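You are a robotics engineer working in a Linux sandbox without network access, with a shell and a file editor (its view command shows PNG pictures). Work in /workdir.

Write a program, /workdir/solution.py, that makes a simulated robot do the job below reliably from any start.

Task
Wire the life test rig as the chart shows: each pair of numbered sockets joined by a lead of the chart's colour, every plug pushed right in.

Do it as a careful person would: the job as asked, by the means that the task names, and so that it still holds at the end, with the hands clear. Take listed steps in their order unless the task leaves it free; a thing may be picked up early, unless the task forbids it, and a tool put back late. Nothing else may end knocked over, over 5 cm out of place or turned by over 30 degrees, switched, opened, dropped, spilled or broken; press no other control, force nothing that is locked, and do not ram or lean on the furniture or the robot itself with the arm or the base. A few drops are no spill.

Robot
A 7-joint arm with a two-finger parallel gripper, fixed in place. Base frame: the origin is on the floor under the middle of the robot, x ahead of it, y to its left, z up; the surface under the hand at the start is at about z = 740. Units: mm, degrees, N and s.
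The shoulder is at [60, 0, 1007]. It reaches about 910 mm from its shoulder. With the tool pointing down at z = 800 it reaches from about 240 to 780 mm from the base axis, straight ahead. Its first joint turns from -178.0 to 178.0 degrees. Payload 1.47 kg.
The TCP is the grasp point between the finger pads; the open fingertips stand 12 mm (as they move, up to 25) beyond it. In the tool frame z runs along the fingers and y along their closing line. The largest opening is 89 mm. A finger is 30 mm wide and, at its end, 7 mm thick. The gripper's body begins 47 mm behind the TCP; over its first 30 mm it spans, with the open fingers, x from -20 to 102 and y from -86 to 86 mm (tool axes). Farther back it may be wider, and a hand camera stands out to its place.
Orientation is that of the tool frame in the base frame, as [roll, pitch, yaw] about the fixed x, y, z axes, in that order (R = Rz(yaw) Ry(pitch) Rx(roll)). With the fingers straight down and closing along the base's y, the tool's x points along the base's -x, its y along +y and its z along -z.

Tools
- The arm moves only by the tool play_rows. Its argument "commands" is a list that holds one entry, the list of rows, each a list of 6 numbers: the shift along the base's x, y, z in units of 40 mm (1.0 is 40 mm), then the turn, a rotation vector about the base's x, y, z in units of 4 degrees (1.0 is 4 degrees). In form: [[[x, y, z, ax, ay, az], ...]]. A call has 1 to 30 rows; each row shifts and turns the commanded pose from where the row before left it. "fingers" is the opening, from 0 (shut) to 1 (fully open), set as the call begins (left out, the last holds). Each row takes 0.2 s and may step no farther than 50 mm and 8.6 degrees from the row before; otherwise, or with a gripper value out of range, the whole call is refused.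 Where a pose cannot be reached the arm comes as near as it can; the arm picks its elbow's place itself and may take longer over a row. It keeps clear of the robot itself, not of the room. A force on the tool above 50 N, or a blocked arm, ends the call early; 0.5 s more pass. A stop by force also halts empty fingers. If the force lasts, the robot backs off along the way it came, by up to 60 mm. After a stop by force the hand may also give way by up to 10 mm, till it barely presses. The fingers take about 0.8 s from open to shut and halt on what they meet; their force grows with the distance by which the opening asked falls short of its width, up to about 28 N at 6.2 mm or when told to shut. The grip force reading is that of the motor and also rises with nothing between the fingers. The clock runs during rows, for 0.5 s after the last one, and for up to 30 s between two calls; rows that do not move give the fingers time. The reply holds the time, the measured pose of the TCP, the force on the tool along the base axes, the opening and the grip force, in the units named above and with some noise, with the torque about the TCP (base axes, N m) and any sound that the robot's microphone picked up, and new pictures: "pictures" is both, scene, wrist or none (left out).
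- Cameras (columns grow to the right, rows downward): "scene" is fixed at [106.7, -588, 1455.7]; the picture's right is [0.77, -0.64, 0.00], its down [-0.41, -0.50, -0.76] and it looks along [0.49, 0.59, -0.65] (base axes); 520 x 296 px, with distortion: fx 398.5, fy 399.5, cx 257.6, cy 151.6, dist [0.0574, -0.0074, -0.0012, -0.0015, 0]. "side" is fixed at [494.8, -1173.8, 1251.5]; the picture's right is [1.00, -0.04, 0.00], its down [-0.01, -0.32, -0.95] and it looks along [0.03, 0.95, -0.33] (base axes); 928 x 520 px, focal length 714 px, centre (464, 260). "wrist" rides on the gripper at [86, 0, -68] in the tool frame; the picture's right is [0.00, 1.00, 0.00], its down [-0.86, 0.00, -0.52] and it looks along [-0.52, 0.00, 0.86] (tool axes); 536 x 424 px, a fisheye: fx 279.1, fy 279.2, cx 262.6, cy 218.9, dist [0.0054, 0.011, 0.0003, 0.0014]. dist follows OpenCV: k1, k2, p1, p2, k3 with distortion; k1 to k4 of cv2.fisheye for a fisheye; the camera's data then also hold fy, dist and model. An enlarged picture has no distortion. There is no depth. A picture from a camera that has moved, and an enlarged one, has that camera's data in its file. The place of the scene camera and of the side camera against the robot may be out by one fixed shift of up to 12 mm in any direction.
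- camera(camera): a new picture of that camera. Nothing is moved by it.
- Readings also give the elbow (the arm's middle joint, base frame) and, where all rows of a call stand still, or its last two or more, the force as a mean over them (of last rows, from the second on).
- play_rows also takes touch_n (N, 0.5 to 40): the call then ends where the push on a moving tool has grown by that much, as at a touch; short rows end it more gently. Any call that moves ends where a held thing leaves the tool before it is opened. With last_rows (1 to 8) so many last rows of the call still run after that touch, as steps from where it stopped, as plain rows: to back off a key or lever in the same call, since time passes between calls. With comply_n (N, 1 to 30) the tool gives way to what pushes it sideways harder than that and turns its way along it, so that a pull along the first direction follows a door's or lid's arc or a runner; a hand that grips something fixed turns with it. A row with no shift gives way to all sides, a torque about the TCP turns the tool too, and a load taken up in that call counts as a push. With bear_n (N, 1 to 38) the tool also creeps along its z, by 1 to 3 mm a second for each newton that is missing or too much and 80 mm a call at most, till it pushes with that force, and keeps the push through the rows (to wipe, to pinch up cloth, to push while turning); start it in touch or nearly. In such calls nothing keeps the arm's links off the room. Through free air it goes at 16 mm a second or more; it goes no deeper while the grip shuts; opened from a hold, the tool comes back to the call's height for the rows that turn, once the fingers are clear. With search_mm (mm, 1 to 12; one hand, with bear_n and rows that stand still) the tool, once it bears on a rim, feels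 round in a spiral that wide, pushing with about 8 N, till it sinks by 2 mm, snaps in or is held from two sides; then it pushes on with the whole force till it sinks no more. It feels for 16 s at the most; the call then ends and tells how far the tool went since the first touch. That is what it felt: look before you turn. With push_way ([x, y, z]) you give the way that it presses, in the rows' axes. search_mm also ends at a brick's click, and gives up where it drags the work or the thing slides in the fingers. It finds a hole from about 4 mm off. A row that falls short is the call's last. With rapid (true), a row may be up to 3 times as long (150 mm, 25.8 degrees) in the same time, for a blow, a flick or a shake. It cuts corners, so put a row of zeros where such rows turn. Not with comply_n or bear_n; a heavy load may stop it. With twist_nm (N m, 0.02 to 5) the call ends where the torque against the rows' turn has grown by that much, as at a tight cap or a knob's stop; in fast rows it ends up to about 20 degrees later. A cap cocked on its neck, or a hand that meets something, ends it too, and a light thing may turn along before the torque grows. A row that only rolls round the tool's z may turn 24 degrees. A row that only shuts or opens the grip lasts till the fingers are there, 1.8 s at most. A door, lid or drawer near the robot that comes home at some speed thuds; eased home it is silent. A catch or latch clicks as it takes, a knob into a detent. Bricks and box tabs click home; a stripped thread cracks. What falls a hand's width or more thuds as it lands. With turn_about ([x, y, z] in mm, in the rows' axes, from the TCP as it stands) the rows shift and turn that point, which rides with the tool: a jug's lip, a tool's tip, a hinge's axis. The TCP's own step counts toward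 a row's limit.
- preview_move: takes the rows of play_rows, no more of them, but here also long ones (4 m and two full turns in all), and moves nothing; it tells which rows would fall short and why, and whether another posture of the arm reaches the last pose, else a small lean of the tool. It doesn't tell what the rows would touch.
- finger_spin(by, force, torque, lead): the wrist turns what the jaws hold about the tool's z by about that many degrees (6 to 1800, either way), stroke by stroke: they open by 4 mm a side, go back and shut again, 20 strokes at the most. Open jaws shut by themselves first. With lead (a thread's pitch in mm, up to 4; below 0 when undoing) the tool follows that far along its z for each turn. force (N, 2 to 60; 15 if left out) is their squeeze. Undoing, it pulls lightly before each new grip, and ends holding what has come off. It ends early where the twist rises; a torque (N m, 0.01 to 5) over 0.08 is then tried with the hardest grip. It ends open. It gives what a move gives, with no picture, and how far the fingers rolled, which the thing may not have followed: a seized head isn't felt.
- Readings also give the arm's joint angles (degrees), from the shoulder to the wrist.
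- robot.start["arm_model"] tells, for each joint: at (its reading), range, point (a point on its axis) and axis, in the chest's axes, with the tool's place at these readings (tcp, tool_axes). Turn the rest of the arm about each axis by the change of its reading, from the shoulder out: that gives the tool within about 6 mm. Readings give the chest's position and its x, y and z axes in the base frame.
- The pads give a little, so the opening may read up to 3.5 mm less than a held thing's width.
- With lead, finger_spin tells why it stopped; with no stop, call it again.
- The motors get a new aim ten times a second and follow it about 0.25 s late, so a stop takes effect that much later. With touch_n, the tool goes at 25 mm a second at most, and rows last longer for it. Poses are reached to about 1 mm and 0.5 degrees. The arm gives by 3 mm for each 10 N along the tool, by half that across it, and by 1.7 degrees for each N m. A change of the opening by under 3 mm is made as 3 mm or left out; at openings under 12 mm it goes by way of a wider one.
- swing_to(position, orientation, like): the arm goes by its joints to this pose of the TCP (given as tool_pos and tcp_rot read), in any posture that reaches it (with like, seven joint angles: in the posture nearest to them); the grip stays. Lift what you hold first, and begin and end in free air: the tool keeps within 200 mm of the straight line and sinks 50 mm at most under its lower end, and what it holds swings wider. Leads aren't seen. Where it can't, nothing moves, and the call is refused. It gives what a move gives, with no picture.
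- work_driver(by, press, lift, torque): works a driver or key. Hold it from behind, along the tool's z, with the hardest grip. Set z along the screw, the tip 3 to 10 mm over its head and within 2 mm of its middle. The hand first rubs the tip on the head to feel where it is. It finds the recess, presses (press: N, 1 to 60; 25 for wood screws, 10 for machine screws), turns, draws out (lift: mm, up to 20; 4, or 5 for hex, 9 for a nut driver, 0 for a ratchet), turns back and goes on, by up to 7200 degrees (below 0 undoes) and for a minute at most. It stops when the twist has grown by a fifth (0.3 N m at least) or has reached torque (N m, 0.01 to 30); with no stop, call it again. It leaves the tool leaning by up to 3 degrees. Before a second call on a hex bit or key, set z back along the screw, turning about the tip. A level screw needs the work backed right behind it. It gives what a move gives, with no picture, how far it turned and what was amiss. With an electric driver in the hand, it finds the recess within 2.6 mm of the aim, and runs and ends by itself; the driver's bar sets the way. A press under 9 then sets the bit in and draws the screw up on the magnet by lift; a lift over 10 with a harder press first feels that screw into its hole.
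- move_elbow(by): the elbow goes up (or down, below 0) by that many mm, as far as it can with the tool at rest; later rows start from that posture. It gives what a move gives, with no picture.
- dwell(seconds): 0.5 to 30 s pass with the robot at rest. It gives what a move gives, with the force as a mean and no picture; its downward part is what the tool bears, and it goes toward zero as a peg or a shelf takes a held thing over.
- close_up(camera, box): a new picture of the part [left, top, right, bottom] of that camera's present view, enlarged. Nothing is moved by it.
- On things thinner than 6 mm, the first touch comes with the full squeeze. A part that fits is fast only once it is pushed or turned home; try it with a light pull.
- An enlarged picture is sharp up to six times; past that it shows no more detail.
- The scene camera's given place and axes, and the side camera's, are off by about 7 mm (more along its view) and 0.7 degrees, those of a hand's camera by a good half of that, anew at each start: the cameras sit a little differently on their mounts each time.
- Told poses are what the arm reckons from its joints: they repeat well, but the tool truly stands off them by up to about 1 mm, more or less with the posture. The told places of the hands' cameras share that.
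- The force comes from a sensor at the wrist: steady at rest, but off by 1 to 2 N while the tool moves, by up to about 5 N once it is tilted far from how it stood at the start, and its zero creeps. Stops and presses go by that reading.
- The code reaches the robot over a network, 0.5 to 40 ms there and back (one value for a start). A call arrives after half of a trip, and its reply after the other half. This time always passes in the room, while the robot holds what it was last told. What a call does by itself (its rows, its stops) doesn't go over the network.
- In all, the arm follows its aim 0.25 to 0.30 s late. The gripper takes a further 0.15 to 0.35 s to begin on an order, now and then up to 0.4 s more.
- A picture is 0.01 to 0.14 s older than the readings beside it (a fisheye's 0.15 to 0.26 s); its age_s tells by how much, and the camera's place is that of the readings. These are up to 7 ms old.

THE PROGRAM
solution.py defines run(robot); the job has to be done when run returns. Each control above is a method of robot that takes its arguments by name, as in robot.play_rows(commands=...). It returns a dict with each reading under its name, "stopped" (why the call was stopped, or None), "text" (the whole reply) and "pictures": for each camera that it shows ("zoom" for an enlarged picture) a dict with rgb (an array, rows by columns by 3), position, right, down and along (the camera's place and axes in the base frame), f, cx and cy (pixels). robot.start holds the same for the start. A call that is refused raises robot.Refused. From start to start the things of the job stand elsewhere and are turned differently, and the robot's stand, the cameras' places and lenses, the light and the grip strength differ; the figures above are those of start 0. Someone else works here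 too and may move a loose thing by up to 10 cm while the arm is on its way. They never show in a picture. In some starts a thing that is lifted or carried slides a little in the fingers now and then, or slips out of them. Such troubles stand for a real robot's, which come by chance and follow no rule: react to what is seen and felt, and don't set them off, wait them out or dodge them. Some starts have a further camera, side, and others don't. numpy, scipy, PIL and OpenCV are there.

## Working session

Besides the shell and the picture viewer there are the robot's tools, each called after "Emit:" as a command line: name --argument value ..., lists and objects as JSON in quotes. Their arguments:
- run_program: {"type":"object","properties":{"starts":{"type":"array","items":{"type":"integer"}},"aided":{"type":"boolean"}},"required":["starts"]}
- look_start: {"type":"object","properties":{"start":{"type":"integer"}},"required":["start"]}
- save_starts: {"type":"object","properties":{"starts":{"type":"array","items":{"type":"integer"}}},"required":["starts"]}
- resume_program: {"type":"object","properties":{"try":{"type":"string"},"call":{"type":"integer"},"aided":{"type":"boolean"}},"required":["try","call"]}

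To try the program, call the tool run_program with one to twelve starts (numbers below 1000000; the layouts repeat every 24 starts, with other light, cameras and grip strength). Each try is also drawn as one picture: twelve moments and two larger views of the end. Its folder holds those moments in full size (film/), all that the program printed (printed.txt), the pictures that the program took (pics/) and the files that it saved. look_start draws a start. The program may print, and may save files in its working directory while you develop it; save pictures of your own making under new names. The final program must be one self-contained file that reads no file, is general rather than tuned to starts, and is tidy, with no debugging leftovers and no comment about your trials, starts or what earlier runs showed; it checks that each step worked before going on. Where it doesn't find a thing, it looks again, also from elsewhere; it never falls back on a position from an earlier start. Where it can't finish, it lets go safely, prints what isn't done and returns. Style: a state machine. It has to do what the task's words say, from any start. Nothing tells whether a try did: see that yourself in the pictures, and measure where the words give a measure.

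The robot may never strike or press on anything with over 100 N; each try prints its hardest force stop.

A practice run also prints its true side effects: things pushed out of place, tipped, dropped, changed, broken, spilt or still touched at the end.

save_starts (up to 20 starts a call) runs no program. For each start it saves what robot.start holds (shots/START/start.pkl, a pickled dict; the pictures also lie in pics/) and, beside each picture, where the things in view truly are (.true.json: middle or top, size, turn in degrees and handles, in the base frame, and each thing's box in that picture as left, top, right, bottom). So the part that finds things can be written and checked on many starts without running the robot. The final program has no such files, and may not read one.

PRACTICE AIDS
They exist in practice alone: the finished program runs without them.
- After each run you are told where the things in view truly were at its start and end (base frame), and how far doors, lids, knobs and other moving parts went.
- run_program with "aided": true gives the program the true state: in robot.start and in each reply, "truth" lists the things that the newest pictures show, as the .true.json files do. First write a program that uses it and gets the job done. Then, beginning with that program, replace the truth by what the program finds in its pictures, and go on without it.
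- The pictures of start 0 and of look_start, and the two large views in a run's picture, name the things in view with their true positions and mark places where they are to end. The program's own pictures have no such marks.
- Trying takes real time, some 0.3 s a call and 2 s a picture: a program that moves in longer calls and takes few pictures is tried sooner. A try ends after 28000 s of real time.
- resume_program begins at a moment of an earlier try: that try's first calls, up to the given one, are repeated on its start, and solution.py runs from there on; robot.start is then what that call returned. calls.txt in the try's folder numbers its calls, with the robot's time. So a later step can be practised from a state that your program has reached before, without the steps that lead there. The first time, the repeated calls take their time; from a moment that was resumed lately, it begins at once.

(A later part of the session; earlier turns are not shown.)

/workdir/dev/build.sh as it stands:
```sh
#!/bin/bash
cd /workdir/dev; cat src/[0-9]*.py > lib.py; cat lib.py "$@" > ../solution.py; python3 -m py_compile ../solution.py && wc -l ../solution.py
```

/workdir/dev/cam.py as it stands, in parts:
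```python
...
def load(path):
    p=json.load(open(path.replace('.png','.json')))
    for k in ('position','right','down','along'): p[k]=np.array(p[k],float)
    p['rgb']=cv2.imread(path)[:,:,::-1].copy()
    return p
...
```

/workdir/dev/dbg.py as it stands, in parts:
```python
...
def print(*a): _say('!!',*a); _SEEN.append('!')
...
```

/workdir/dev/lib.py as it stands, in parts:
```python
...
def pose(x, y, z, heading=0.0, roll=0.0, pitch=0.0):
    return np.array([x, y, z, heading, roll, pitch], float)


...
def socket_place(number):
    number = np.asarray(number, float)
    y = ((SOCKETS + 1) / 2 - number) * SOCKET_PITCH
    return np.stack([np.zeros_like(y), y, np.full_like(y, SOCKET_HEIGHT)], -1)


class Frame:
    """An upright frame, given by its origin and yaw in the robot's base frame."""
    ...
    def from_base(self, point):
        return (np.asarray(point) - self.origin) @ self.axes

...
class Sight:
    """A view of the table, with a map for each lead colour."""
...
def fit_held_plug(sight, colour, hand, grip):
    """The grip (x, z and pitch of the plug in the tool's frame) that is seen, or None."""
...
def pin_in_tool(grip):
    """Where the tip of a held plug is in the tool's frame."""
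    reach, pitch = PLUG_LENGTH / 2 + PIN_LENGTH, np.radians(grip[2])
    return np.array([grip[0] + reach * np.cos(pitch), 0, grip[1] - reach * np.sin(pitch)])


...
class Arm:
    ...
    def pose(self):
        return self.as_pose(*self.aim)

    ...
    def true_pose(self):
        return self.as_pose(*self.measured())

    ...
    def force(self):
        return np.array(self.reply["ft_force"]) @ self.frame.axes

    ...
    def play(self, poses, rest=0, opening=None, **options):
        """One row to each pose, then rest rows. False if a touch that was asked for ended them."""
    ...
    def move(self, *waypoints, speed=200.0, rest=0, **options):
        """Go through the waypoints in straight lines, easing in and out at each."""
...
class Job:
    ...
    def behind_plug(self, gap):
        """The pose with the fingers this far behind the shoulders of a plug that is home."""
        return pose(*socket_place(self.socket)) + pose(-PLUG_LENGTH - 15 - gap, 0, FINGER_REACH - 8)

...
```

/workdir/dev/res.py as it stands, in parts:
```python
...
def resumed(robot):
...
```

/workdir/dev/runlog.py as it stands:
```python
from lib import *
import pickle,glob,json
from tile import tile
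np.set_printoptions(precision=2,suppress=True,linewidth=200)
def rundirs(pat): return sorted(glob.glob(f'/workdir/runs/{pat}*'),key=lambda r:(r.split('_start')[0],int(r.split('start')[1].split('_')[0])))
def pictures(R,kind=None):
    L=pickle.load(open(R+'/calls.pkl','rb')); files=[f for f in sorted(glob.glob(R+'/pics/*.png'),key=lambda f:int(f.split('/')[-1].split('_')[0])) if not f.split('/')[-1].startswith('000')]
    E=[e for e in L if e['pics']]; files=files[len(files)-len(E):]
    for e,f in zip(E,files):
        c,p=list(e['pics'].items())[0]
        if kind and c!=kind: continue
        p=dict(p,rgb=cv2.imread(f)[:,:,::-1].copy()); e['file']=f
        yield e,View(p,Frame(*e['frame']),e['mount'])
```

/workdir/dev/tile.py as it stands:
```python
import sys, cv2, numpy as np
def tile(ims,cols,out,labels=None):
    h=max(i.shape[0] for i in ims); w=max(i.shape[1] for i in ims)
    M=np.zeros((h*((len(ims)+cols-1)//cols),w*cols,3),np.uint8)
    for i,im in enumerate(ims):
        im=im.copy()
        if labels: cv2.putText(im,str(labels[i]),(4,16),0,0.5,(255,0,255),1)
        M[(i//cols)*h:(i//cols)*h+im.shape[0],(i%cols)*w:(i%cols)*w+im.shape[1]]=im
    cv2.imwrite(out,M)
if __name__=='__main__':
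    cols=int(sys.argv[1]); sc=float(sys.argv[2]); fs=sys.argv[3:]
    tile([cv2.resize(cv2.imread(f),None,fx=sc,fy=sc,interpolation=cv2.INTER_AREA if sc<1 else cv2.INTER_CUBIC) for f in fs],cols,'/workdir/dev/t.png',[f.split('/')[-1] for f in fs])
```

```bash
cd /workdir/runs; ls 019_start4/pics 019_start4/film | head -30; python3 ../dev/tile.py 3 1 019_start4/pics/*zoom.png
```

```text
019_start4/film:
00_0s.png
01_36s.png
02_66s.png
03_110s.png
04_168s.png
05_217s.png
06_303s.png
07_375s.png
08_516s.png
09_708s.png
10_786s.png
11_874s.png

019_start4/pics:
513_zoom.json
513_zoom.png
523_zoom.json
523_zoom.png
529_zoom.json
529_zoom.png
```

View /workdir/dev/t.png

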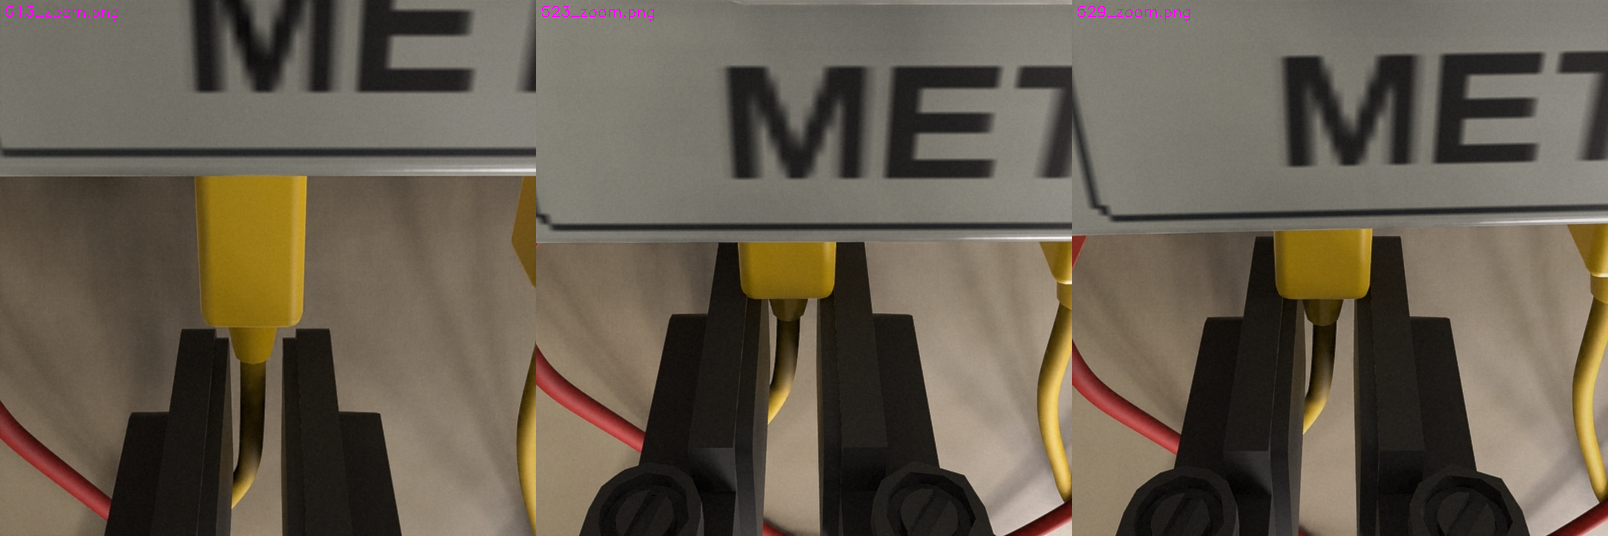

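```bash
cd /workdir/dev; cat > t_push.py <<'E'
def run(robot):
    np.set_printoptions(precision=1)
    job=resumed(robot); arm=job.arm; S=socket_place(job.socket)
    def st(t):
        r=arm.reply; _print(t,'tcp',arm.true_pose[:3]-job.behind_plug(0)[:3],'ang',arm.true_pose[3:],'f',arm.force,'tq',np.array(r['wrist_torque'])@arm.frame.axes*100,r.get('heard') or '',(r['stopped'] or '')[15:50])
    arm.move(job.behind_plug(16),speed=50); arm.play([],rest=3,opening=8)
    p=job.behind_plug(5); arm.move(p,speed=15,rest=2); f0=arm.force; ref=arm.true_pose; st('start')
    for i in range(16):
        f=arm.force-f0; t=arm.true_pose
        p=p+pose(2.2,0.3*f[1],0.3*f[2]+0.8*(ref[2]-t[2])+0.5,0,0,-0.8*t[5])
        arm.play([p],rest=1); st(p-job.behind_plug(0))
        if arm.force[0]<-42 or arm.heard_snap: break
E
./build.sh dbg.py res.py t_push.py
```

```text
1261 ../solution.py
```

Emit:
resume_program --try "018_start4" --call 458

```text
start 4: the program ran to its end; ended at 846 s after 10 calls; force stops 0; side effects: lt lead a is still touched; picture: runs/020_start4/film.png
truly, at the start (base frame, mm): red test lead middle [600.0, 362.0, 743.0]; red plug middle [603.0, 260.0, 746.0], turned -165.0 degrees; red plug middle [647.0, 271.0, 746.0], turned -165.0 degrees; red test lead middle [731.0, -181.0, 743.0]; red plug middle [679.0, -93.0, 746.0], turned 18.0 degrees; red plug middle [722.0, -79.0, 746.0], turned 18.0 degrees; red test lead middle [647.0, -328.0, 743.0]; red plug middle [580.0, -252.0, 746.0], turned 28.0 degrees; red plug middle [620.0, -230.0, 746.0], turned 28.0 degrees; yellow test lead middle [703.0, 404.0, 743.0]; yellow plug middle [701.0, 302.0, 746.0], turned -168.0 degrees; yellow plug middle [746.0, 312.0, 746.0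], turned -168.0 degrees; yellow test lead middle [605.0, -158.0, 743.0]; yellow plug middle [593.0, -57.0, 746.0], turned -6.0 degrees; yellow plug middle [638.0, -62.0, 746.0], turned -6.0 degrees; yellow test lead middle [691.0, -344.0, 744.0]
truly, at the end (base frame, mm): red test lead middle [406.0, -188.0, 749.0]; red plug middle [455.0, -136.0, 762.0], turned -90.0 degrees; red plug middle [455.0, -262.0, 762.0], turned -90.0 degrees; red test lead middle [729.0, -182.0, 743.0]; red plug middle [679.0, -93.0, 746.0], turned 18.0 degrees; red plug middle [722.0, -79.0, 746.0], turned 18.0 degrees; red test lead middle [361.0, -31.0, 750.0]; red plug middle [456.0, 32.0, 762.0], turned -90.0 degrees; red plug middle [453.0, -94.0, 762.0], turned -90.0 degrees; yellow test lead middle [348.0, 68.0, 747.0]; yellow plug middle [455.0, -10.0, 762.0], turned -91.0 degrees; yellow plug middle [377.0, 214.0, 746.0], turned -21.0 degrees; yellow test lead middle [361.0, -114.0, 749.0]; yellow plug middle [455.0, -52.0, 762.0], turned -90.0 degrees; yellow plug middle [454.0, -178.0, 762.0], turned -90.0 degrees; yellow test lead middle [421.0, -242.0, 746.0]
start tcp [-5.2 -0.   0.1] ang [-0.   0.2 -0. ] f [ 0.1  0.1 -0.7] tq [-2.  3.  2.]  
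[-2.8  0.   0.5  0.   0.   0. ] tcp [-4.6  0.1 -0.8] ang [-0.  -0.1 -0.3] f [-4.2 -0.6 -0.4] tq [ 2.9 12.   1. ]  
[-0.6 -0.2  1.8  0.   0.   0.2] tcp [-4.4 -0.1 -0.8] ang [-0.   0.  -0.4] f [-7.2  0.5 -0.6] tq [-0.1 19.   2. ]  
[ 1.6 -0.1  3.1  0.   0.   0.6] tcp [-4.6  0.1 -0.1] ang [-0.   0.1 -0.3] f [-8.7  0.7 -2.3] tq [-2.1 27.   2. ]  
[3.8 0.1 3.2 0.  0.  0.8] tcp [-4.3  0.2 -0.6] ang [-0.   0.1 -0.7] f [-12.2  -0.2  -2. ] tq [-1.2 34.   1. ]  
[ 6.  -0.   3.9  0.   0.   1.4] tcp [-4.4 -0.2 -1.4] ang [-0.  -0.1 -0.4] f [-15.7   0.4  -1.7] tq [-2.2 40.   3. ]  
[8.2 0.1 5.3 0.  0.  1.7] tcp [-4.3 -0.2 -0.5] ang [-0.   0.1 -0.3] f [-17.2   0.6  -3.3] tq [-4.2 48.   3. ]  
[10.4  0.2  5.5  0.   0.   1.9] tcp [-1.2  0.1 -0.8] ang [ 0.1 -0.   0.1] f [-16.   -0.1  -4. ] tq [-1.2 45.  -1. ] snap
```

```bash
cd /workdir/dev; ./build.sh >/dev/null; cat > d9.py <<'E'
from runlog import *
import sys
ims=[];lab=[];n=0
for R in rundirs(sys.argv[1]):
    for e,v in pictures(R,'zoom'):
        j=e['job']; g=j['grip']; x=fit_held_plug(Sight(v,j['table']),j['link'][0],e['hand'],g); n+=1
        if x is None or np.hypot(*(pin_in_tool(x)-pin_in_tool(g)-[1.5,0,0])[[0,2]])>2.5 or abs(x[2])>6:
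            print(R[-8:],e['n'],g,x); ims.append(v.rgb[30:450,170:370,::-1]); lab.append(f'{R[-2:]} #{e["n"]}')
print(n,len(ims)); tile(ims[:16],8,'t.png',lab)
E
python3 d9.py 018
```

```text
8_start1 409 [ 6.  19.9  0. ] [15.27  8.72  3.01]
8_start2 44 [ 6.  19.8  0. ] [ 7.36 22.29  7.16]
8_start3 1001 [ 6. 19.  0.] [ 9.72 15.46 -6.85]
8_start4 64 [ 6.  18.7  0. ] [10.91 15.26  0.26]
8_start7 406 [ 6.  22.9  0. ] [ 6.08 17.69 -6.83]
_start12 715 [ 6.  19.6  0. ] [ 7.29 17.94  1.93]
_start21 264 [ 6. 23.  0.] [14.3   9.57 12.3 ]
_start21 681 [ 6.   23.57  0.  ] [ 8.93 21.14 -0.52]
96 8
```

View /workdir/dev/t.png

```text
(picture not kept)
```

```bash
cd /workdir/runs; ls | tail -12 | tr '\n' ' '; echo; for a in 1:409 2:44 3:1001 7:406 12:715 21:264 21:681; do r=${a%:*}; n=${a#*:}; echo "== $a"; grep -B7 -A2 -E "^#[0-9]+-$n .*check_grip" 018_start$r/trace.txt | grep -E "look_closely|grasp|sank|insert|put_down" | cut -c1-150; done
```

```text
017_start4 017_start7 018_start1 018_start12 018_start2 018_start21 018_start3 018_start4 018_start5 018_start7 019_start4 020_start4 
== 1:409
#393-396 t=721 insert 11 depth 16.1 pose [44.  -0.1  0.4 -6.8] J [ 47 -49 -13]
#401-402 t=732 look_closely ('red', 8, 11) plug [-104.   147.4] h=108 d=1.2 clut=0 top=False roll=0.0
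#403-405 t=737 grasp w=13.1 z=26.4 J [ 20  17 -66]
#410-412 t=751 put_down 
== 2:44
#35-36 t=61 look_closely ('yellow', 14, 16) plug [ 207. -288.] h=77 d=1.2 clut=0 top=False roll=0.0
#37-39 t=66 grasp w=12.8 z=26.3 J [ -11  -14 -110]
   #47 in row 4: it sank and bears again, or is held from two sides;  | None [7.6, 0.7, 1.3] [-1.0, -1.2, -0.7]
#45-48 t=99 insert 16 depth 10.6 pose [43.8 -0.1  1.4 -6.4] J [ -8 -26 -47]
== 3:1001
#986-989 t=1790 insert 5 depth 15.9 pose [42.6  0.2 -0.2 -2.9] J [ 39 -16  15]
#993-994 t=1798 look_closely ('green', 2, 5) plug [-66.7 355.7] h=60 d=1.4 clut=0 top=False roll=0.0
#995-997 t=1803 grasp w=13.1 z=25.5 J [ 50  -1 -14]
   #1004 in row 4: it sank and bears again, or is held from two sides;  | None [6.1, 0.3, 4.2] [-1.7, 0.2, -0.7]
   #1007 in row 4: it sank and bears again, or is held from two sides;  | None [6.3, 0.4, 3.8] [-1.9, 0.6, -0.6]
== 7:406
#390-393 t=785 insert 9 depth 16.4 pose [41.9 -0.3 -0.3 -2.2] J [ 32 -32  -4]
#398-399 t=795 look_closely ('yellow', 6, 9) plug [-88.3 223.6] h=74 d=1.3 clut=73 top=False roll=0.0
#400-402 t=800 grasp w=13.3 z=29.4 J [ 14  23 -33]
   #409 in row 4: it sank and bears again, or is held from two sides;  | None [6.4, -0.2, 6.0] [-0.9, -0.1, -0.8]
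#407-410 t=820 insert 6 depth 8.8 pose [46.1  0.7  0.1  1.3] J [-2 20 19]
== 12:715
#706-707 t=1314 look_closely ('red', 3, 7) plug [172.9 267.4] h=-136 d=1.4 clut=0 top=False roll=0.0
#708-710 t=1320 grasp w=12.8 z=26.1 J [ 41 -13 157]
   #718 in row 4: it sank and bears again, or is held from two sides;  | snap [17.4, 1.9, 4.0] [-0.6, -0.5, 0.2]
#716-719 t=1347 insert 7 depth 17.8 pose [42.7  0.2  0.9 -5. ] J [ 48 -30   2]
== 21:264
#256-257 t=486 look_closely ('red', 12, 15) plug [-98.3 -95.8] h=66 d=1.7 clut=76 top=False roll=0.0
#258-260 t=491 grasp w=12.8 z=29.5 J [ 15 -14 -63]
#265-267 t=504 put_down 
== 21:681
#672-673 t=1222 look_closely ('yellow', 6, 9) plug [256.  256.8] h=-67 d=1.4 clut=0 top=False roll=10.0
#674-676 t=1227 grasp w=13.6 z=29.7 J [ 40 -20  89]
   #684 in row 4: it sank and bears again, or is held from two sides;  | snap [17.0, 1.6, 4.1] [-1.3, -0.7, -0.9]
#682-685 t=1256 insert 9 depth 18.0 pose [46.3 -0.1 -0.5 -2.7] J [ 126 -114   33]
```

```bash
cd /workdir/runs; for r in 1 3 21; do grep -B9 -m2 "put_down: stopped" 018_start$r/trace.txt | cut -c1-150; echo; done; cd ../dev; python3 - <<'E'
import pickle,numpy as np
np.set_printoptions(precision=0,suppress=True,linewidth=200)
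for r in (1,3,21):
  L=pickle.load(open(f'/workdir/runs/018_start{r}/calls.pkl','rb'))
  for e in L:
    if 'passed its limit' in (e['reply'].get('stopped') or ''): print(r,e['n'],e['state'],'from',e['hand'],'to',Frame(*e['frame']).from_base(e['reply']['tool_pos']) if 0 else np.array(e['reply']['tool_pos'])-e['frame'][0],np.array(e['reply']['joint angles']))
E
```

```text
#880-884 t=1580 survey gaps 3:0.0 5:1.5 6:-0.5 7:-0.5 8:0.0 9:2.0 11:1.0 12:2.5 13:4.0 14:0.0 15:1.5 16:0.5
#885-884 t=1580 choose_link 
#885-891 t=1590 find_second_plug 
#892-891 t=1590 find_cable ('green', 2, 5) CABLE [-83.  191.6] h=-55 d=8.6 clut=51 top=False roll=0.0
#892-893 t=1594 look_closely ('green', 2, 5) CABLE [-82.9 192.4] h=-57 d=1.7 clut=45 top=False roll=0.0
#894-896 t=1600 grasp w=2.3 z=28.0 J [ 33   9 103]
#897-897 t=1601 bring_plug 
   #898 in row 15: the force on the tool passed its limit at 56 N (the | None  [4.3, -4.8, -3.1]
#898-898 t=1604 put_down 
!! put_down: stopped in row 15: the force on the tool passed its limit at 56 N (the readings are from after the stop); the commanded pose is now the m
--
#920-925 t=1649 survey gaps 3:0.0 5:2.0 6:-1.0 7:-0.5 8:-0.5 9:2.0 11:0.5 12:3.0 13:4.0 14:0.0 15:2.0 16:0.0
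#926-925 t=1649 choose_link ('green', 2, 5) CABLE [-91.8 224.4] h=277 d=1.7 clut=0 top=False roll=0.0
#926-932 t=1660 find_second_plug 
#933-932 t=1660 find_cable ('green', 2, 5) CABLE [-89.9 203.1] h=-74 d=6.7 clut=0 top=False roll=0.0
#933-934 t=1665 look_closely ('green', 2, 5) CABLE [-88.4 204.1] h=-72 d=1.7 clut=0 top=False roll=0.0
#935-937 t=1670 grasp w=2.3 z=25.8 J [ 36   7 119]
#938-938 t=1671 bring_plug 
   #939 in row 10: the force on the tool passed its limit at 56 N (the | None  [4.6, -11.5, -3.2]
#939-939 t=1674 put_down 
!! put_down: stopped in row 10: the force on the tool passed its limit at 56 N (the readings are from after the stop); the commanded pose is now the m

#1072-1071 t=1951 choose_link ('blue', 1, 4) CABLE [-59.5 224.1] h=240 d=1.8 clut=127 top=False roll=4.0
#1072-1078 t=1962 find_second_plug 
#1079-1078 t=1962 find_cable ('blue', 1, 4) CABLE [-64.7 214.9] h=-112 d=8.9 clut=76 top=False roll=0.0
#1079-1082 t=1973 look_closely ('blue', 1, 4) CABLE [-61.9 195.2] h=-11 d=1.9 clut=97 top=False roll=0.0
   #1084 in row 7: the force on the tool changed by as much as was aske | None  [-0.1, -0.7, 1.4]
#1083-1085 t=1978 grasp w=2.5 z=28.5 J [ 43 -10  37]
#1086-1086 t=1980 bring_plug 
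   #1087 in row 5: the force on the tool passed its limit at 57 N (the  | None  [9.4, -10.9, -10.5]
#1087-1087 t=1981 put_down 
!! put_down: stopped in row 5: the force on the tool passed its limit at 57 N (the readings are from after the stop); the commanded pose is now the me
--
#1090-1094 t=1993 survey gaps 2:0.5 4:0.0 5:1.0 7:5.0 8:4.0 9:3.5 10:3.0 11:1.0 12:5.0 13:1.0 14:1.0 15:1.0 16:1.0
#1095-1094 t=1993 choose_link 
#1095-1102 t=2006 find_second_plug 
#1103-1102 t=2006 find_cable ('blue', 1, 4) CABLE [-53.3 232.4] h=-139 d=9.4 clut=0 top=False roll=4.0
#1103-1106 t=2016 look_closely ('blue', 1, 4) CABLE [-55.1 226.7] h=-134 d=2.2 clut=50 top=False roll=4.0
#1107-1109 t=2021 grasp w=2.5 z=27.2 J [-84 124 146]
#1110-1110 t=2022 bring_plug 
   #1111 in row 18: the force on the tool passed its limit at 53 N (the | None  [3.0, -7.9, -3.2]
#1111-1111 t=2027 put_down 
!! put_down: stopped in row 18: the force on the tool passed its limit at 53 N (the readings are from after the stop); the commanded pose is now the m

#836-835 t=1550 choose_link ('blue', 1, 4) CABLE [-62.9 187.5] h=359 d=1.7 clut=4 top=False roll=0.0
#836-842 t=1560 find_second_plug 
#843-842 t=1560 find_cable ('blue', 1, 4) CABLE [-57.3 178.3] h=-18 d=11.3 clut=90 top=False roll=2.0
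#843-846 t=1568 look_closely ('blue', 1, 4) CABLE [-73.  212.8] h=58 d=1.7 clut=45 top=False roll=0.0
   #848 in row 7: the force on the tool changed by as much as was aske | None  [0.0, -0.6, 1.5]
#847-849 t=1574 grasp w=2.4 z=29.7 J [ 51  -5 -17]
#850-850 t=1575 bring_plug 
   #851 in row 6: the force on the tool passed its limit at 62 N (the  | None  [6.2, -10.8, -6.7]
#851-851 t=1577 put_down 
!! put_down: stopped in row 6: the force on the tool passed its limit at 62 N (the readings are from after the stop); the commanded pose is now the me
--
#854-858 t=1588 survey gaps 2:0.0 3:0.5 4:0.5 5:0.5 6:0.5 7:0.5 8:0.5 9:0.5 11:0.5 13:4.0 15:1.0 16:3.5
#859-858 t=1588 choose_link 
#859-865 t=1598 find_second_plug 
#866-865 t=1598 find_cable ('blue', 1, 4) CABLE [-72. 201.] h=-92 d=9.6 clut=107 top=False roll=0.0
#866-867 t=1604 look_closely ('blue', 1, 4) CABLE [-70.8 203.9] h=-74 d=1.8 clut=84 top=False roll=0.0
#868-870 t=1610 grasp w=2.4 z=28.1 J [ 57 -11 112]
#871-871 t=1611 bring_plug 
   #872 in row 14: the force on the tool passed its limit at 55 N (the | None  [2.8, -4.8, -2.2]
#872-872 t=1615 put_down 
!! put_down: stopped in row 14: the force on the tool passed its limit at 55 N (the readings are from after the stop); the commanded pose is now the m

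1 898 put_down from [-81. 198.  77. -58.   1.   0.] to [-71. 271.  70.] [ 30.  17.  20. 124. -14.  41.  19.]
1 939 put_down from [-88. 205.  78. -72.   0.   0.] to [-81. 219.  62.] [ 32.  13.  13. 131.  -7.  41.  62.]
1 1065 put_down from [-66. 190.  66. -10.  -1.  -1.] to [-67. 207.  55.] [ 50.  13.  -8. 131.  -1.  39.  31.]
1 1160 put_down from [-65. 201.  67. -27.  -1.  -0.] to [-65. 213.  54.] [ 46.  14.  -3. 130.  -2.  40.  43.]
1 1199 put_down from [-68. 203.  69. -37.  -0.  -0.] to [-68. 218.  54.] [ 50.  15.  -6. 130.  -0.  40.  46.]
3 1087 put_down from [-66. 193.  66. -11.  -0.  -1.] to [-78. 200.  57.] [ 43.   5.  -9. 142.  -2.  36.  28.]
3 1111 put_down from [ -52.  232.   80. -134.    4.   -0.] to [-86. 250.  60.] [-87. -13. 128. 138.  15.  37.  49.]
21 851 put_down from [-72. 207.  72.  58.  -0.  -0.] to [-79. 243.  56.] [ 53.  20.  -4. 120.  -3.  44. -10.]
21 872 put_down from [-72. 210.  80. -74.   0.  -0.] to [-77. 258.  63.] [ 49.  20.   1. 119.  -6.  44.  32.]
21 1011 put_down from [-80. 199.  73. -40.  -0.   0.] to [-83. 218.  59.] [ 54.  16.  -7. 126.  -1.  42.  44.]
```

```bash
cd /workdir/dev && cat build.sh && wc -l src/*.py && cat src/10_head.py src/20_geometry.py src/30_rig.py
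```

```text
#!/bin/bash
cd /workdir/dev; cat src/[0-9]*.py > lib.py; cat lib.py "$@" > ../solution.py; python3 -m py_compile ../solution.py && wc -l ../solution.py
   29 src/10_head.py
   93 src/20_geometry.py
  128 src/30_rig.py
   39 src/35_colour.py
   82 src/40_chart.py
  198 src/45_plugs.py
   52 src/50_grasp.py
  156 src/60_arm.py
  392 src/70_job.py
 1169 total
"""Wire the life test rig as its chart shows.

Units are mm, degrees and N. Once the rig is found, everything is reckoned in the rig's
frame: the origin is on the table under the middle of the socket panel, X points into the
panel, Y to the left and Z up. A pose is [X, Y, Z, heading, roll, pitch]; the heading is the
way the camera side of the hand faces, which is also the way a held plug points.
"""

import itertools
from collections import Counter
from dataclasses import dataclass

import cv2
import numpy as np
from scipy.optimize import least_squares
from scipy.spatial.transform import Rotation

TABLE_Z = 740.0
RIG_LENGTH, RIG_DEPTH, RIG_HEIGHT, RIG_PARTS_HEIGHT = 700.0, 70.0, 52.0, 76.0
SOCKETS, SOCKET_PITCH, SOCKET_HEIGHT = 16, 42.0, 22.0
CHART_SLOPE = 60.0
PLUG_WIDTH, PLUG_LENGTH, PIN_LENGTH, CABLE_WIDTH = 13.0, 30.0, 16.0, 3.6
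LEAD_COLOURS = {"red": (3.16, 1, 1.07), "yellow": (1.1, 1, 0.25),  # red, green and blue,
                "green": (0.37, 1, 0.7), "blue": (0.54, 1, 2.23)}  # against the table's
COLOURS = tuple(LEAD_COLOURS)
CAMERA_IN_TOOL = np.array([86.0, 0.0, -68.0])
FULL_OPENING = 89.0


# ---------------------------------------------------------------- geometry

def wrap(angle):
    return (angle + 180.0) % 360.0 - 180.0


def turn_z(angle):
    return Rotation.from_euler("z", angle, degrees=True).as_matrix()


def pose(x, y, z, heading=0.0, roll=0.0, pitch=0.0):
    return np.array([x, y, z, heading, roll, pitch], float)


def tool_axes(p):
    """The tool's x, y and z axes at pose p, as columns."""
    turn = Rotation.from_euler("ZYX", [p[3], -p[5], p[4]], degrees=True)
    return turn.as_matrix() * [1, -1, -1]


def camera_at(x, y, z, heading, pitch=0.0):
    """The pose that puts the wrist camera at (x, y, z)."""
    p = pose(x, y, z, heading, 0.0, pitch)
    p[:3] -= tool_axes(p) @ CAMERA_IN_TOOL
    return p


def plane(origin, down, across, rows, columns):
    """A grid of points: origin + row * down + column * across."""
    return (np.asarray(origin, float) + np.multiply.outer(rows, down)[:, None]
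            + np.multiply.outer(columns, across)[None])


def socket_place(number):
    number = np.asarray(number, float)
    y = ((SOCKETS + 1) / 2 - number) * SOCKET_PITCH
    return np.stack([np.zeros_like(y), y, np.full_like(y, SOCKET_HEIGHT)], -1)


class Frame:
    """An upright frame, given by its origin and yaw in the robot's base frame."""

    def __init__(self, origin=(0.0, 0.0, 0.0), yaw=0.0):
        self.origin, self.yaw, self.axes = np.array(origin, float), float(yaw), turn_z(yaw)

    def to_base(self, point):
        return np.asarray(point) @ self.axes.T + self.origin

    def from_base(self, point):
        return (np.asarray(point) - self.origin) @ self.axes

    def moved(self, shift, yaw):
        return Frame(self.to_base(shift), self.yaw + yaw)


class View:
    """A picture with its camera. mount is the camera's shift and turn on its bracket."""

    def __init__(self, picture, frame, mount=np.zeros(6)):
        self.picture, self.rgb = picture, picture["rgb"]
        axes = np.array([picture["right"], picture["down"], picture["along"]], float)
        self.place = frame.from_base(np.array(picture["position"]) + mount[:3] @ axes)
        self.axes = Rotation.from_rotvec(mount[3:], degrees=True).as_matrix() @ axes @ frame.axes
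        self.focal = np.array([picture["f"], picture.get("fy", picture["f"])])
        self.centre = np.array([picture["cx"], picture["cy"]])
        self.dist = picture.get("dist")
        self.fisheye = picture.get("model") == "fisheye"

    def project(self, points):
        q = (np.asarray(points, float) - self.place) @ self.axes.T
        xy, depth = q[..., :2], q[..., 2:]
        if self.fisheye:
            radius = np.maximum(np.linalg.norm(xy, axis=-1, keepdims=True), 1e-9)
            angle = np.arctan2(radius, depth)
            xy = xy / radius * angle * np.polyval([*self.dist[::-1], 1.0], angle ** 2)
        else:
            xy = xy / np.maximum(depth, 1e-3)
            if self.dist is not None:
                r2 = np.minimum((xy ** 2).sum(-1, keepdims=True), 2.0)
                xy = xy * (1 + self.dist[0] * r2 + self.dist[1] * r2 ** 2)
        return xy * self.focal + self.centre

    def sample(self, image, points):
        """What image (the picture, or a map made from it) shows at a grid of points."""
        uv = self.project(points).astype(np.float32)
        return cv2.remap(image, uv[..., 0], uv[..., 1], cv2.INTER_LINEAR)

    def at_height(self, points, z):
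        """Where the lines of sight through points meet the level z."""
        way = np.asarray(points, float) - self.place
        return self.place + way * ((z - self.place[2]) / way[..., 2:])


# ---------------------------------------------------------------- seeing the rig

def tint_and_light(rgb, blur):
    """Log colour ratios (red and blue against green) and log brightness."""
    rgb = cv2.GaussianBlur(rgb.astype(np.float32), (0, 0), blur) + 2
    return np.log(rgb[..., [0, 2]] / rgb[..., [1]]), np.log(rgb[..., 1])


def table_and_grey(view):
    """Maps of how much each pixel is like the table, like the rig's case, and valid."""
    tint, light = tint_and_light(view.rgb, 1.0)
    warmth = tint[..., 0] - tint[..., 1]
    lit = light > np.log(50)
    low, high = np.percentile(warmth[lit], [75, 92])
    sample = lit & (warmth > low) & (warmth < high)
    table_tint, table_light = np.median(tint[sample], 0), np.median(light[sample])
    table = np.exp(-((tint - table_tint) ** 2).sum(-1) / 0.15 ** 2) * (light > table_light - 0.7)
    grey = (np.clip((np.median(warmth[sample]) - warmth) / 0.2, 0, 1)
            * np.clip((light - table_light) / 0.2 + 1, 0, 1))
    return np.dstack([table, grey, np.ones_like(grey)]).astype(np.float32)


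def guess_rig(pictures):
    """The rough frame of the rig: a long grey bar with table on both sides."""
    def mean(image, length, depth):
        return cv2.blur(image, (int(length / step) | 1, int(depth / step) | 1),
                        borderType=cv2.BORDER_CONSTANT)

    step = 6.0
    xs, ys = np.arange(150, 850, step), np.arange(-800, 800, step)
    flank_gap, end_gap = int(80 / step), int((RIG_LENGTH / 2 + 30) / step)
    views = [View(picture, Frame()) for picture in pictures]
    maps = [table_and_grey(view) for view in views]
    found = []
    for yaw in np.arange(-90, 90, 1.5):
        axes = turn_z(yaw)
        points = plane([0, 0, TABLE_Z + 30], axes[:, 0], axes[:, 1], xs, ys)
        seen = sum(view.sample(image, points) for view, image in zip(views, maps))
        table, grey = (seen[..., i] / np.maximum(seen[..., 2], 1) for i in (0, 1))
        flank, end = mean(table, RIG_LENGTH, 30), mean(table - grey, 30, RIG_DEPTH)
        score = (mean(grey - table, RIG_LENGTH, RIG_DEPTH)
                 + np.minimum(np.roll(flank, flank_gap, 0), np.roll(flank, -flank_gap, 0))
                 + 0.05 * (np.roll(end, end_gap, 1) + np.roll(end, -end_gap, 1)))
        i, j = np.unravel_index(score.argmax(), score.shape)
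        found.append((score[i, j], yaw, xs[i] - RIG_DEPTH / 2, ys[j]))
    _, yaw, x, y = max(found)
    return Frame(turn_z(yaw) @ [x, y, TABLE_Z], yaw)


def dark_discs(grey, radius, contrast):
    """Centres (column, row) of the dark discs of about this radius on a light ground."""
    reach = int(radius * 1.6)
    offsets = np.mgrid[-reach:reach + 1, -reach:reach + 1]
    distance = np.hypot(*offsets)
    core, ring = distance < radius * 0.85, (distance > radius * 1.2) & (distance <= reach)
    inside, around = (cv2.filter2D(grey, -1, (k / k.sum()).astype(np.float32)) for k in (core, ring))
    depth = (around - inside) / (around + 10)
    peaks = (depth == cv2.dilate(depth, core.astype(np.uint8))) & (depth > contrast)
    centres = []
    for row, column in zip(*np.nonzero(peaks)):
        centre = np.array([column, row], float)
        for _ in range(3):
            patch = cv2.getRectSubPix(grey, (2 * reach + 1,) * 2, tuple(centre))
            weight = np.clip((around[row, column] - patch) / (around - inside)[row, column], 0.2, 0.8)
            weight = (weight - 0.2) * (distance < radius * 1.25) + 1e-9
            centre += (offsets[::-1] * weight).sum((1, 2)) / weight.sum()
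        centres.append(centre)
    return np.array(centres).reshape(-1, 2)


def socket_marks(view, slack):
    """Points on the panel's plane that look like sockets, up to slack off their row."""
    zs = np.arange(SOCKET_HEIGHT - slack - 15, SOCKET_HEIGHT + slack + 15)
    ys = np.arange(-RIG_LENGTH / 2 - 2 * slack, RIG_LENGTH / 2 + 2 * slack)
    grey = view.sample(view.rgb.mean(2).astype(np.float32), plane([0, 0, 0], [0, 0, 1], [0, 1, 0], zs, ys))
    discs = dark_discs(grey, 8.0, 0.25)
    return np.c_[np.zeros(len(discs)), discs + [ys[0], zs[0]]]


def match_socket_row(view):
    """The shift and yaw that bring the frame onto the row of all sockets, or None."""
    marks = view.at_height(socket_marks(view, 70), SOCKET_HEIGHT)
    marks = marks[np.abs(marks[:, 0]) < 90]
    row = socket_place(np.arange(1, SOCKETS + 1))
    best = (SOCKETS - 3, None)
    for left, right in itertools.permutations(marks, 2):
        span = left - right
        if span[1] < 0.98 * np.linalg.norm(span) or abs(np.linalg.norm(span) - np.ptp(row[:, 1])) > 14:
            continue
        yaw = np.degrees(np.arctan2(-span[0], span[1]))
        shift = (left + right) / 2 * [1, 1, 0]
        expected = row * np.linalg.norm(span) / np.ptp(row[:, 1]) @ turn_z(yaw).T + shift
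        miss = np.linalg.norm((expected[:, None] - marks)[..., :2], axis=-1).min(1)
        score = np.exp(-(miss / 6) ** 2).sum()
        if score > best[0]:
            best = (score, (shift, yaw))
    return best[1]


def fit_rig_and_mount(pictures, frame):
    """Refine the rig's frame and the wrist camera's mount from views of the sockets.

    Returns None unless the pictures agree."""
    row = socket_place(np.arange(1, SOCKETS + 1))
    seen = []
    for picture in pictures:
        view = View(picture, frame)
        marks = socket_marks(view, 12)
        gaps = np.linalg.norm(marks[:, None] - row, axis=-1)
        near = (gaps.min(1) < 13) & (np.linalg.norm(marks - view.place, axis=1) < 380)
        seen.append((picture, row[gaps.argmin(1)[near]], view.project(marks[near])))

    def misses(x):
        moved = frame.moved(x[6:9], x[9])
        return np.concatenate([(View(picture, moved, x[:6]).project(sockets) - pixels).ravel()
                               for picture, sockets, pixels in seen])

    def residuals(x):
        return np.r_[misses(x) / 0.4, x[:3] / 4, x[3:6] / 0.5, x[8] / 0.3]

    x = least_squares(residuals, np.zeros(10), loss="soft_l1").x
    x = least_squares(residuals, x, loss="cauchy", f_scale=2.0).x
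    good = np.linalg.norm(misses(x).reshape(-1, 2), axis=1) < 1.2
    if good.sum() < 3 * len(pictures) or good.mean() < 0.6:
        return None
    return frame.moved([x[6], x[7], 0.0], x[9]), x[:6]
```

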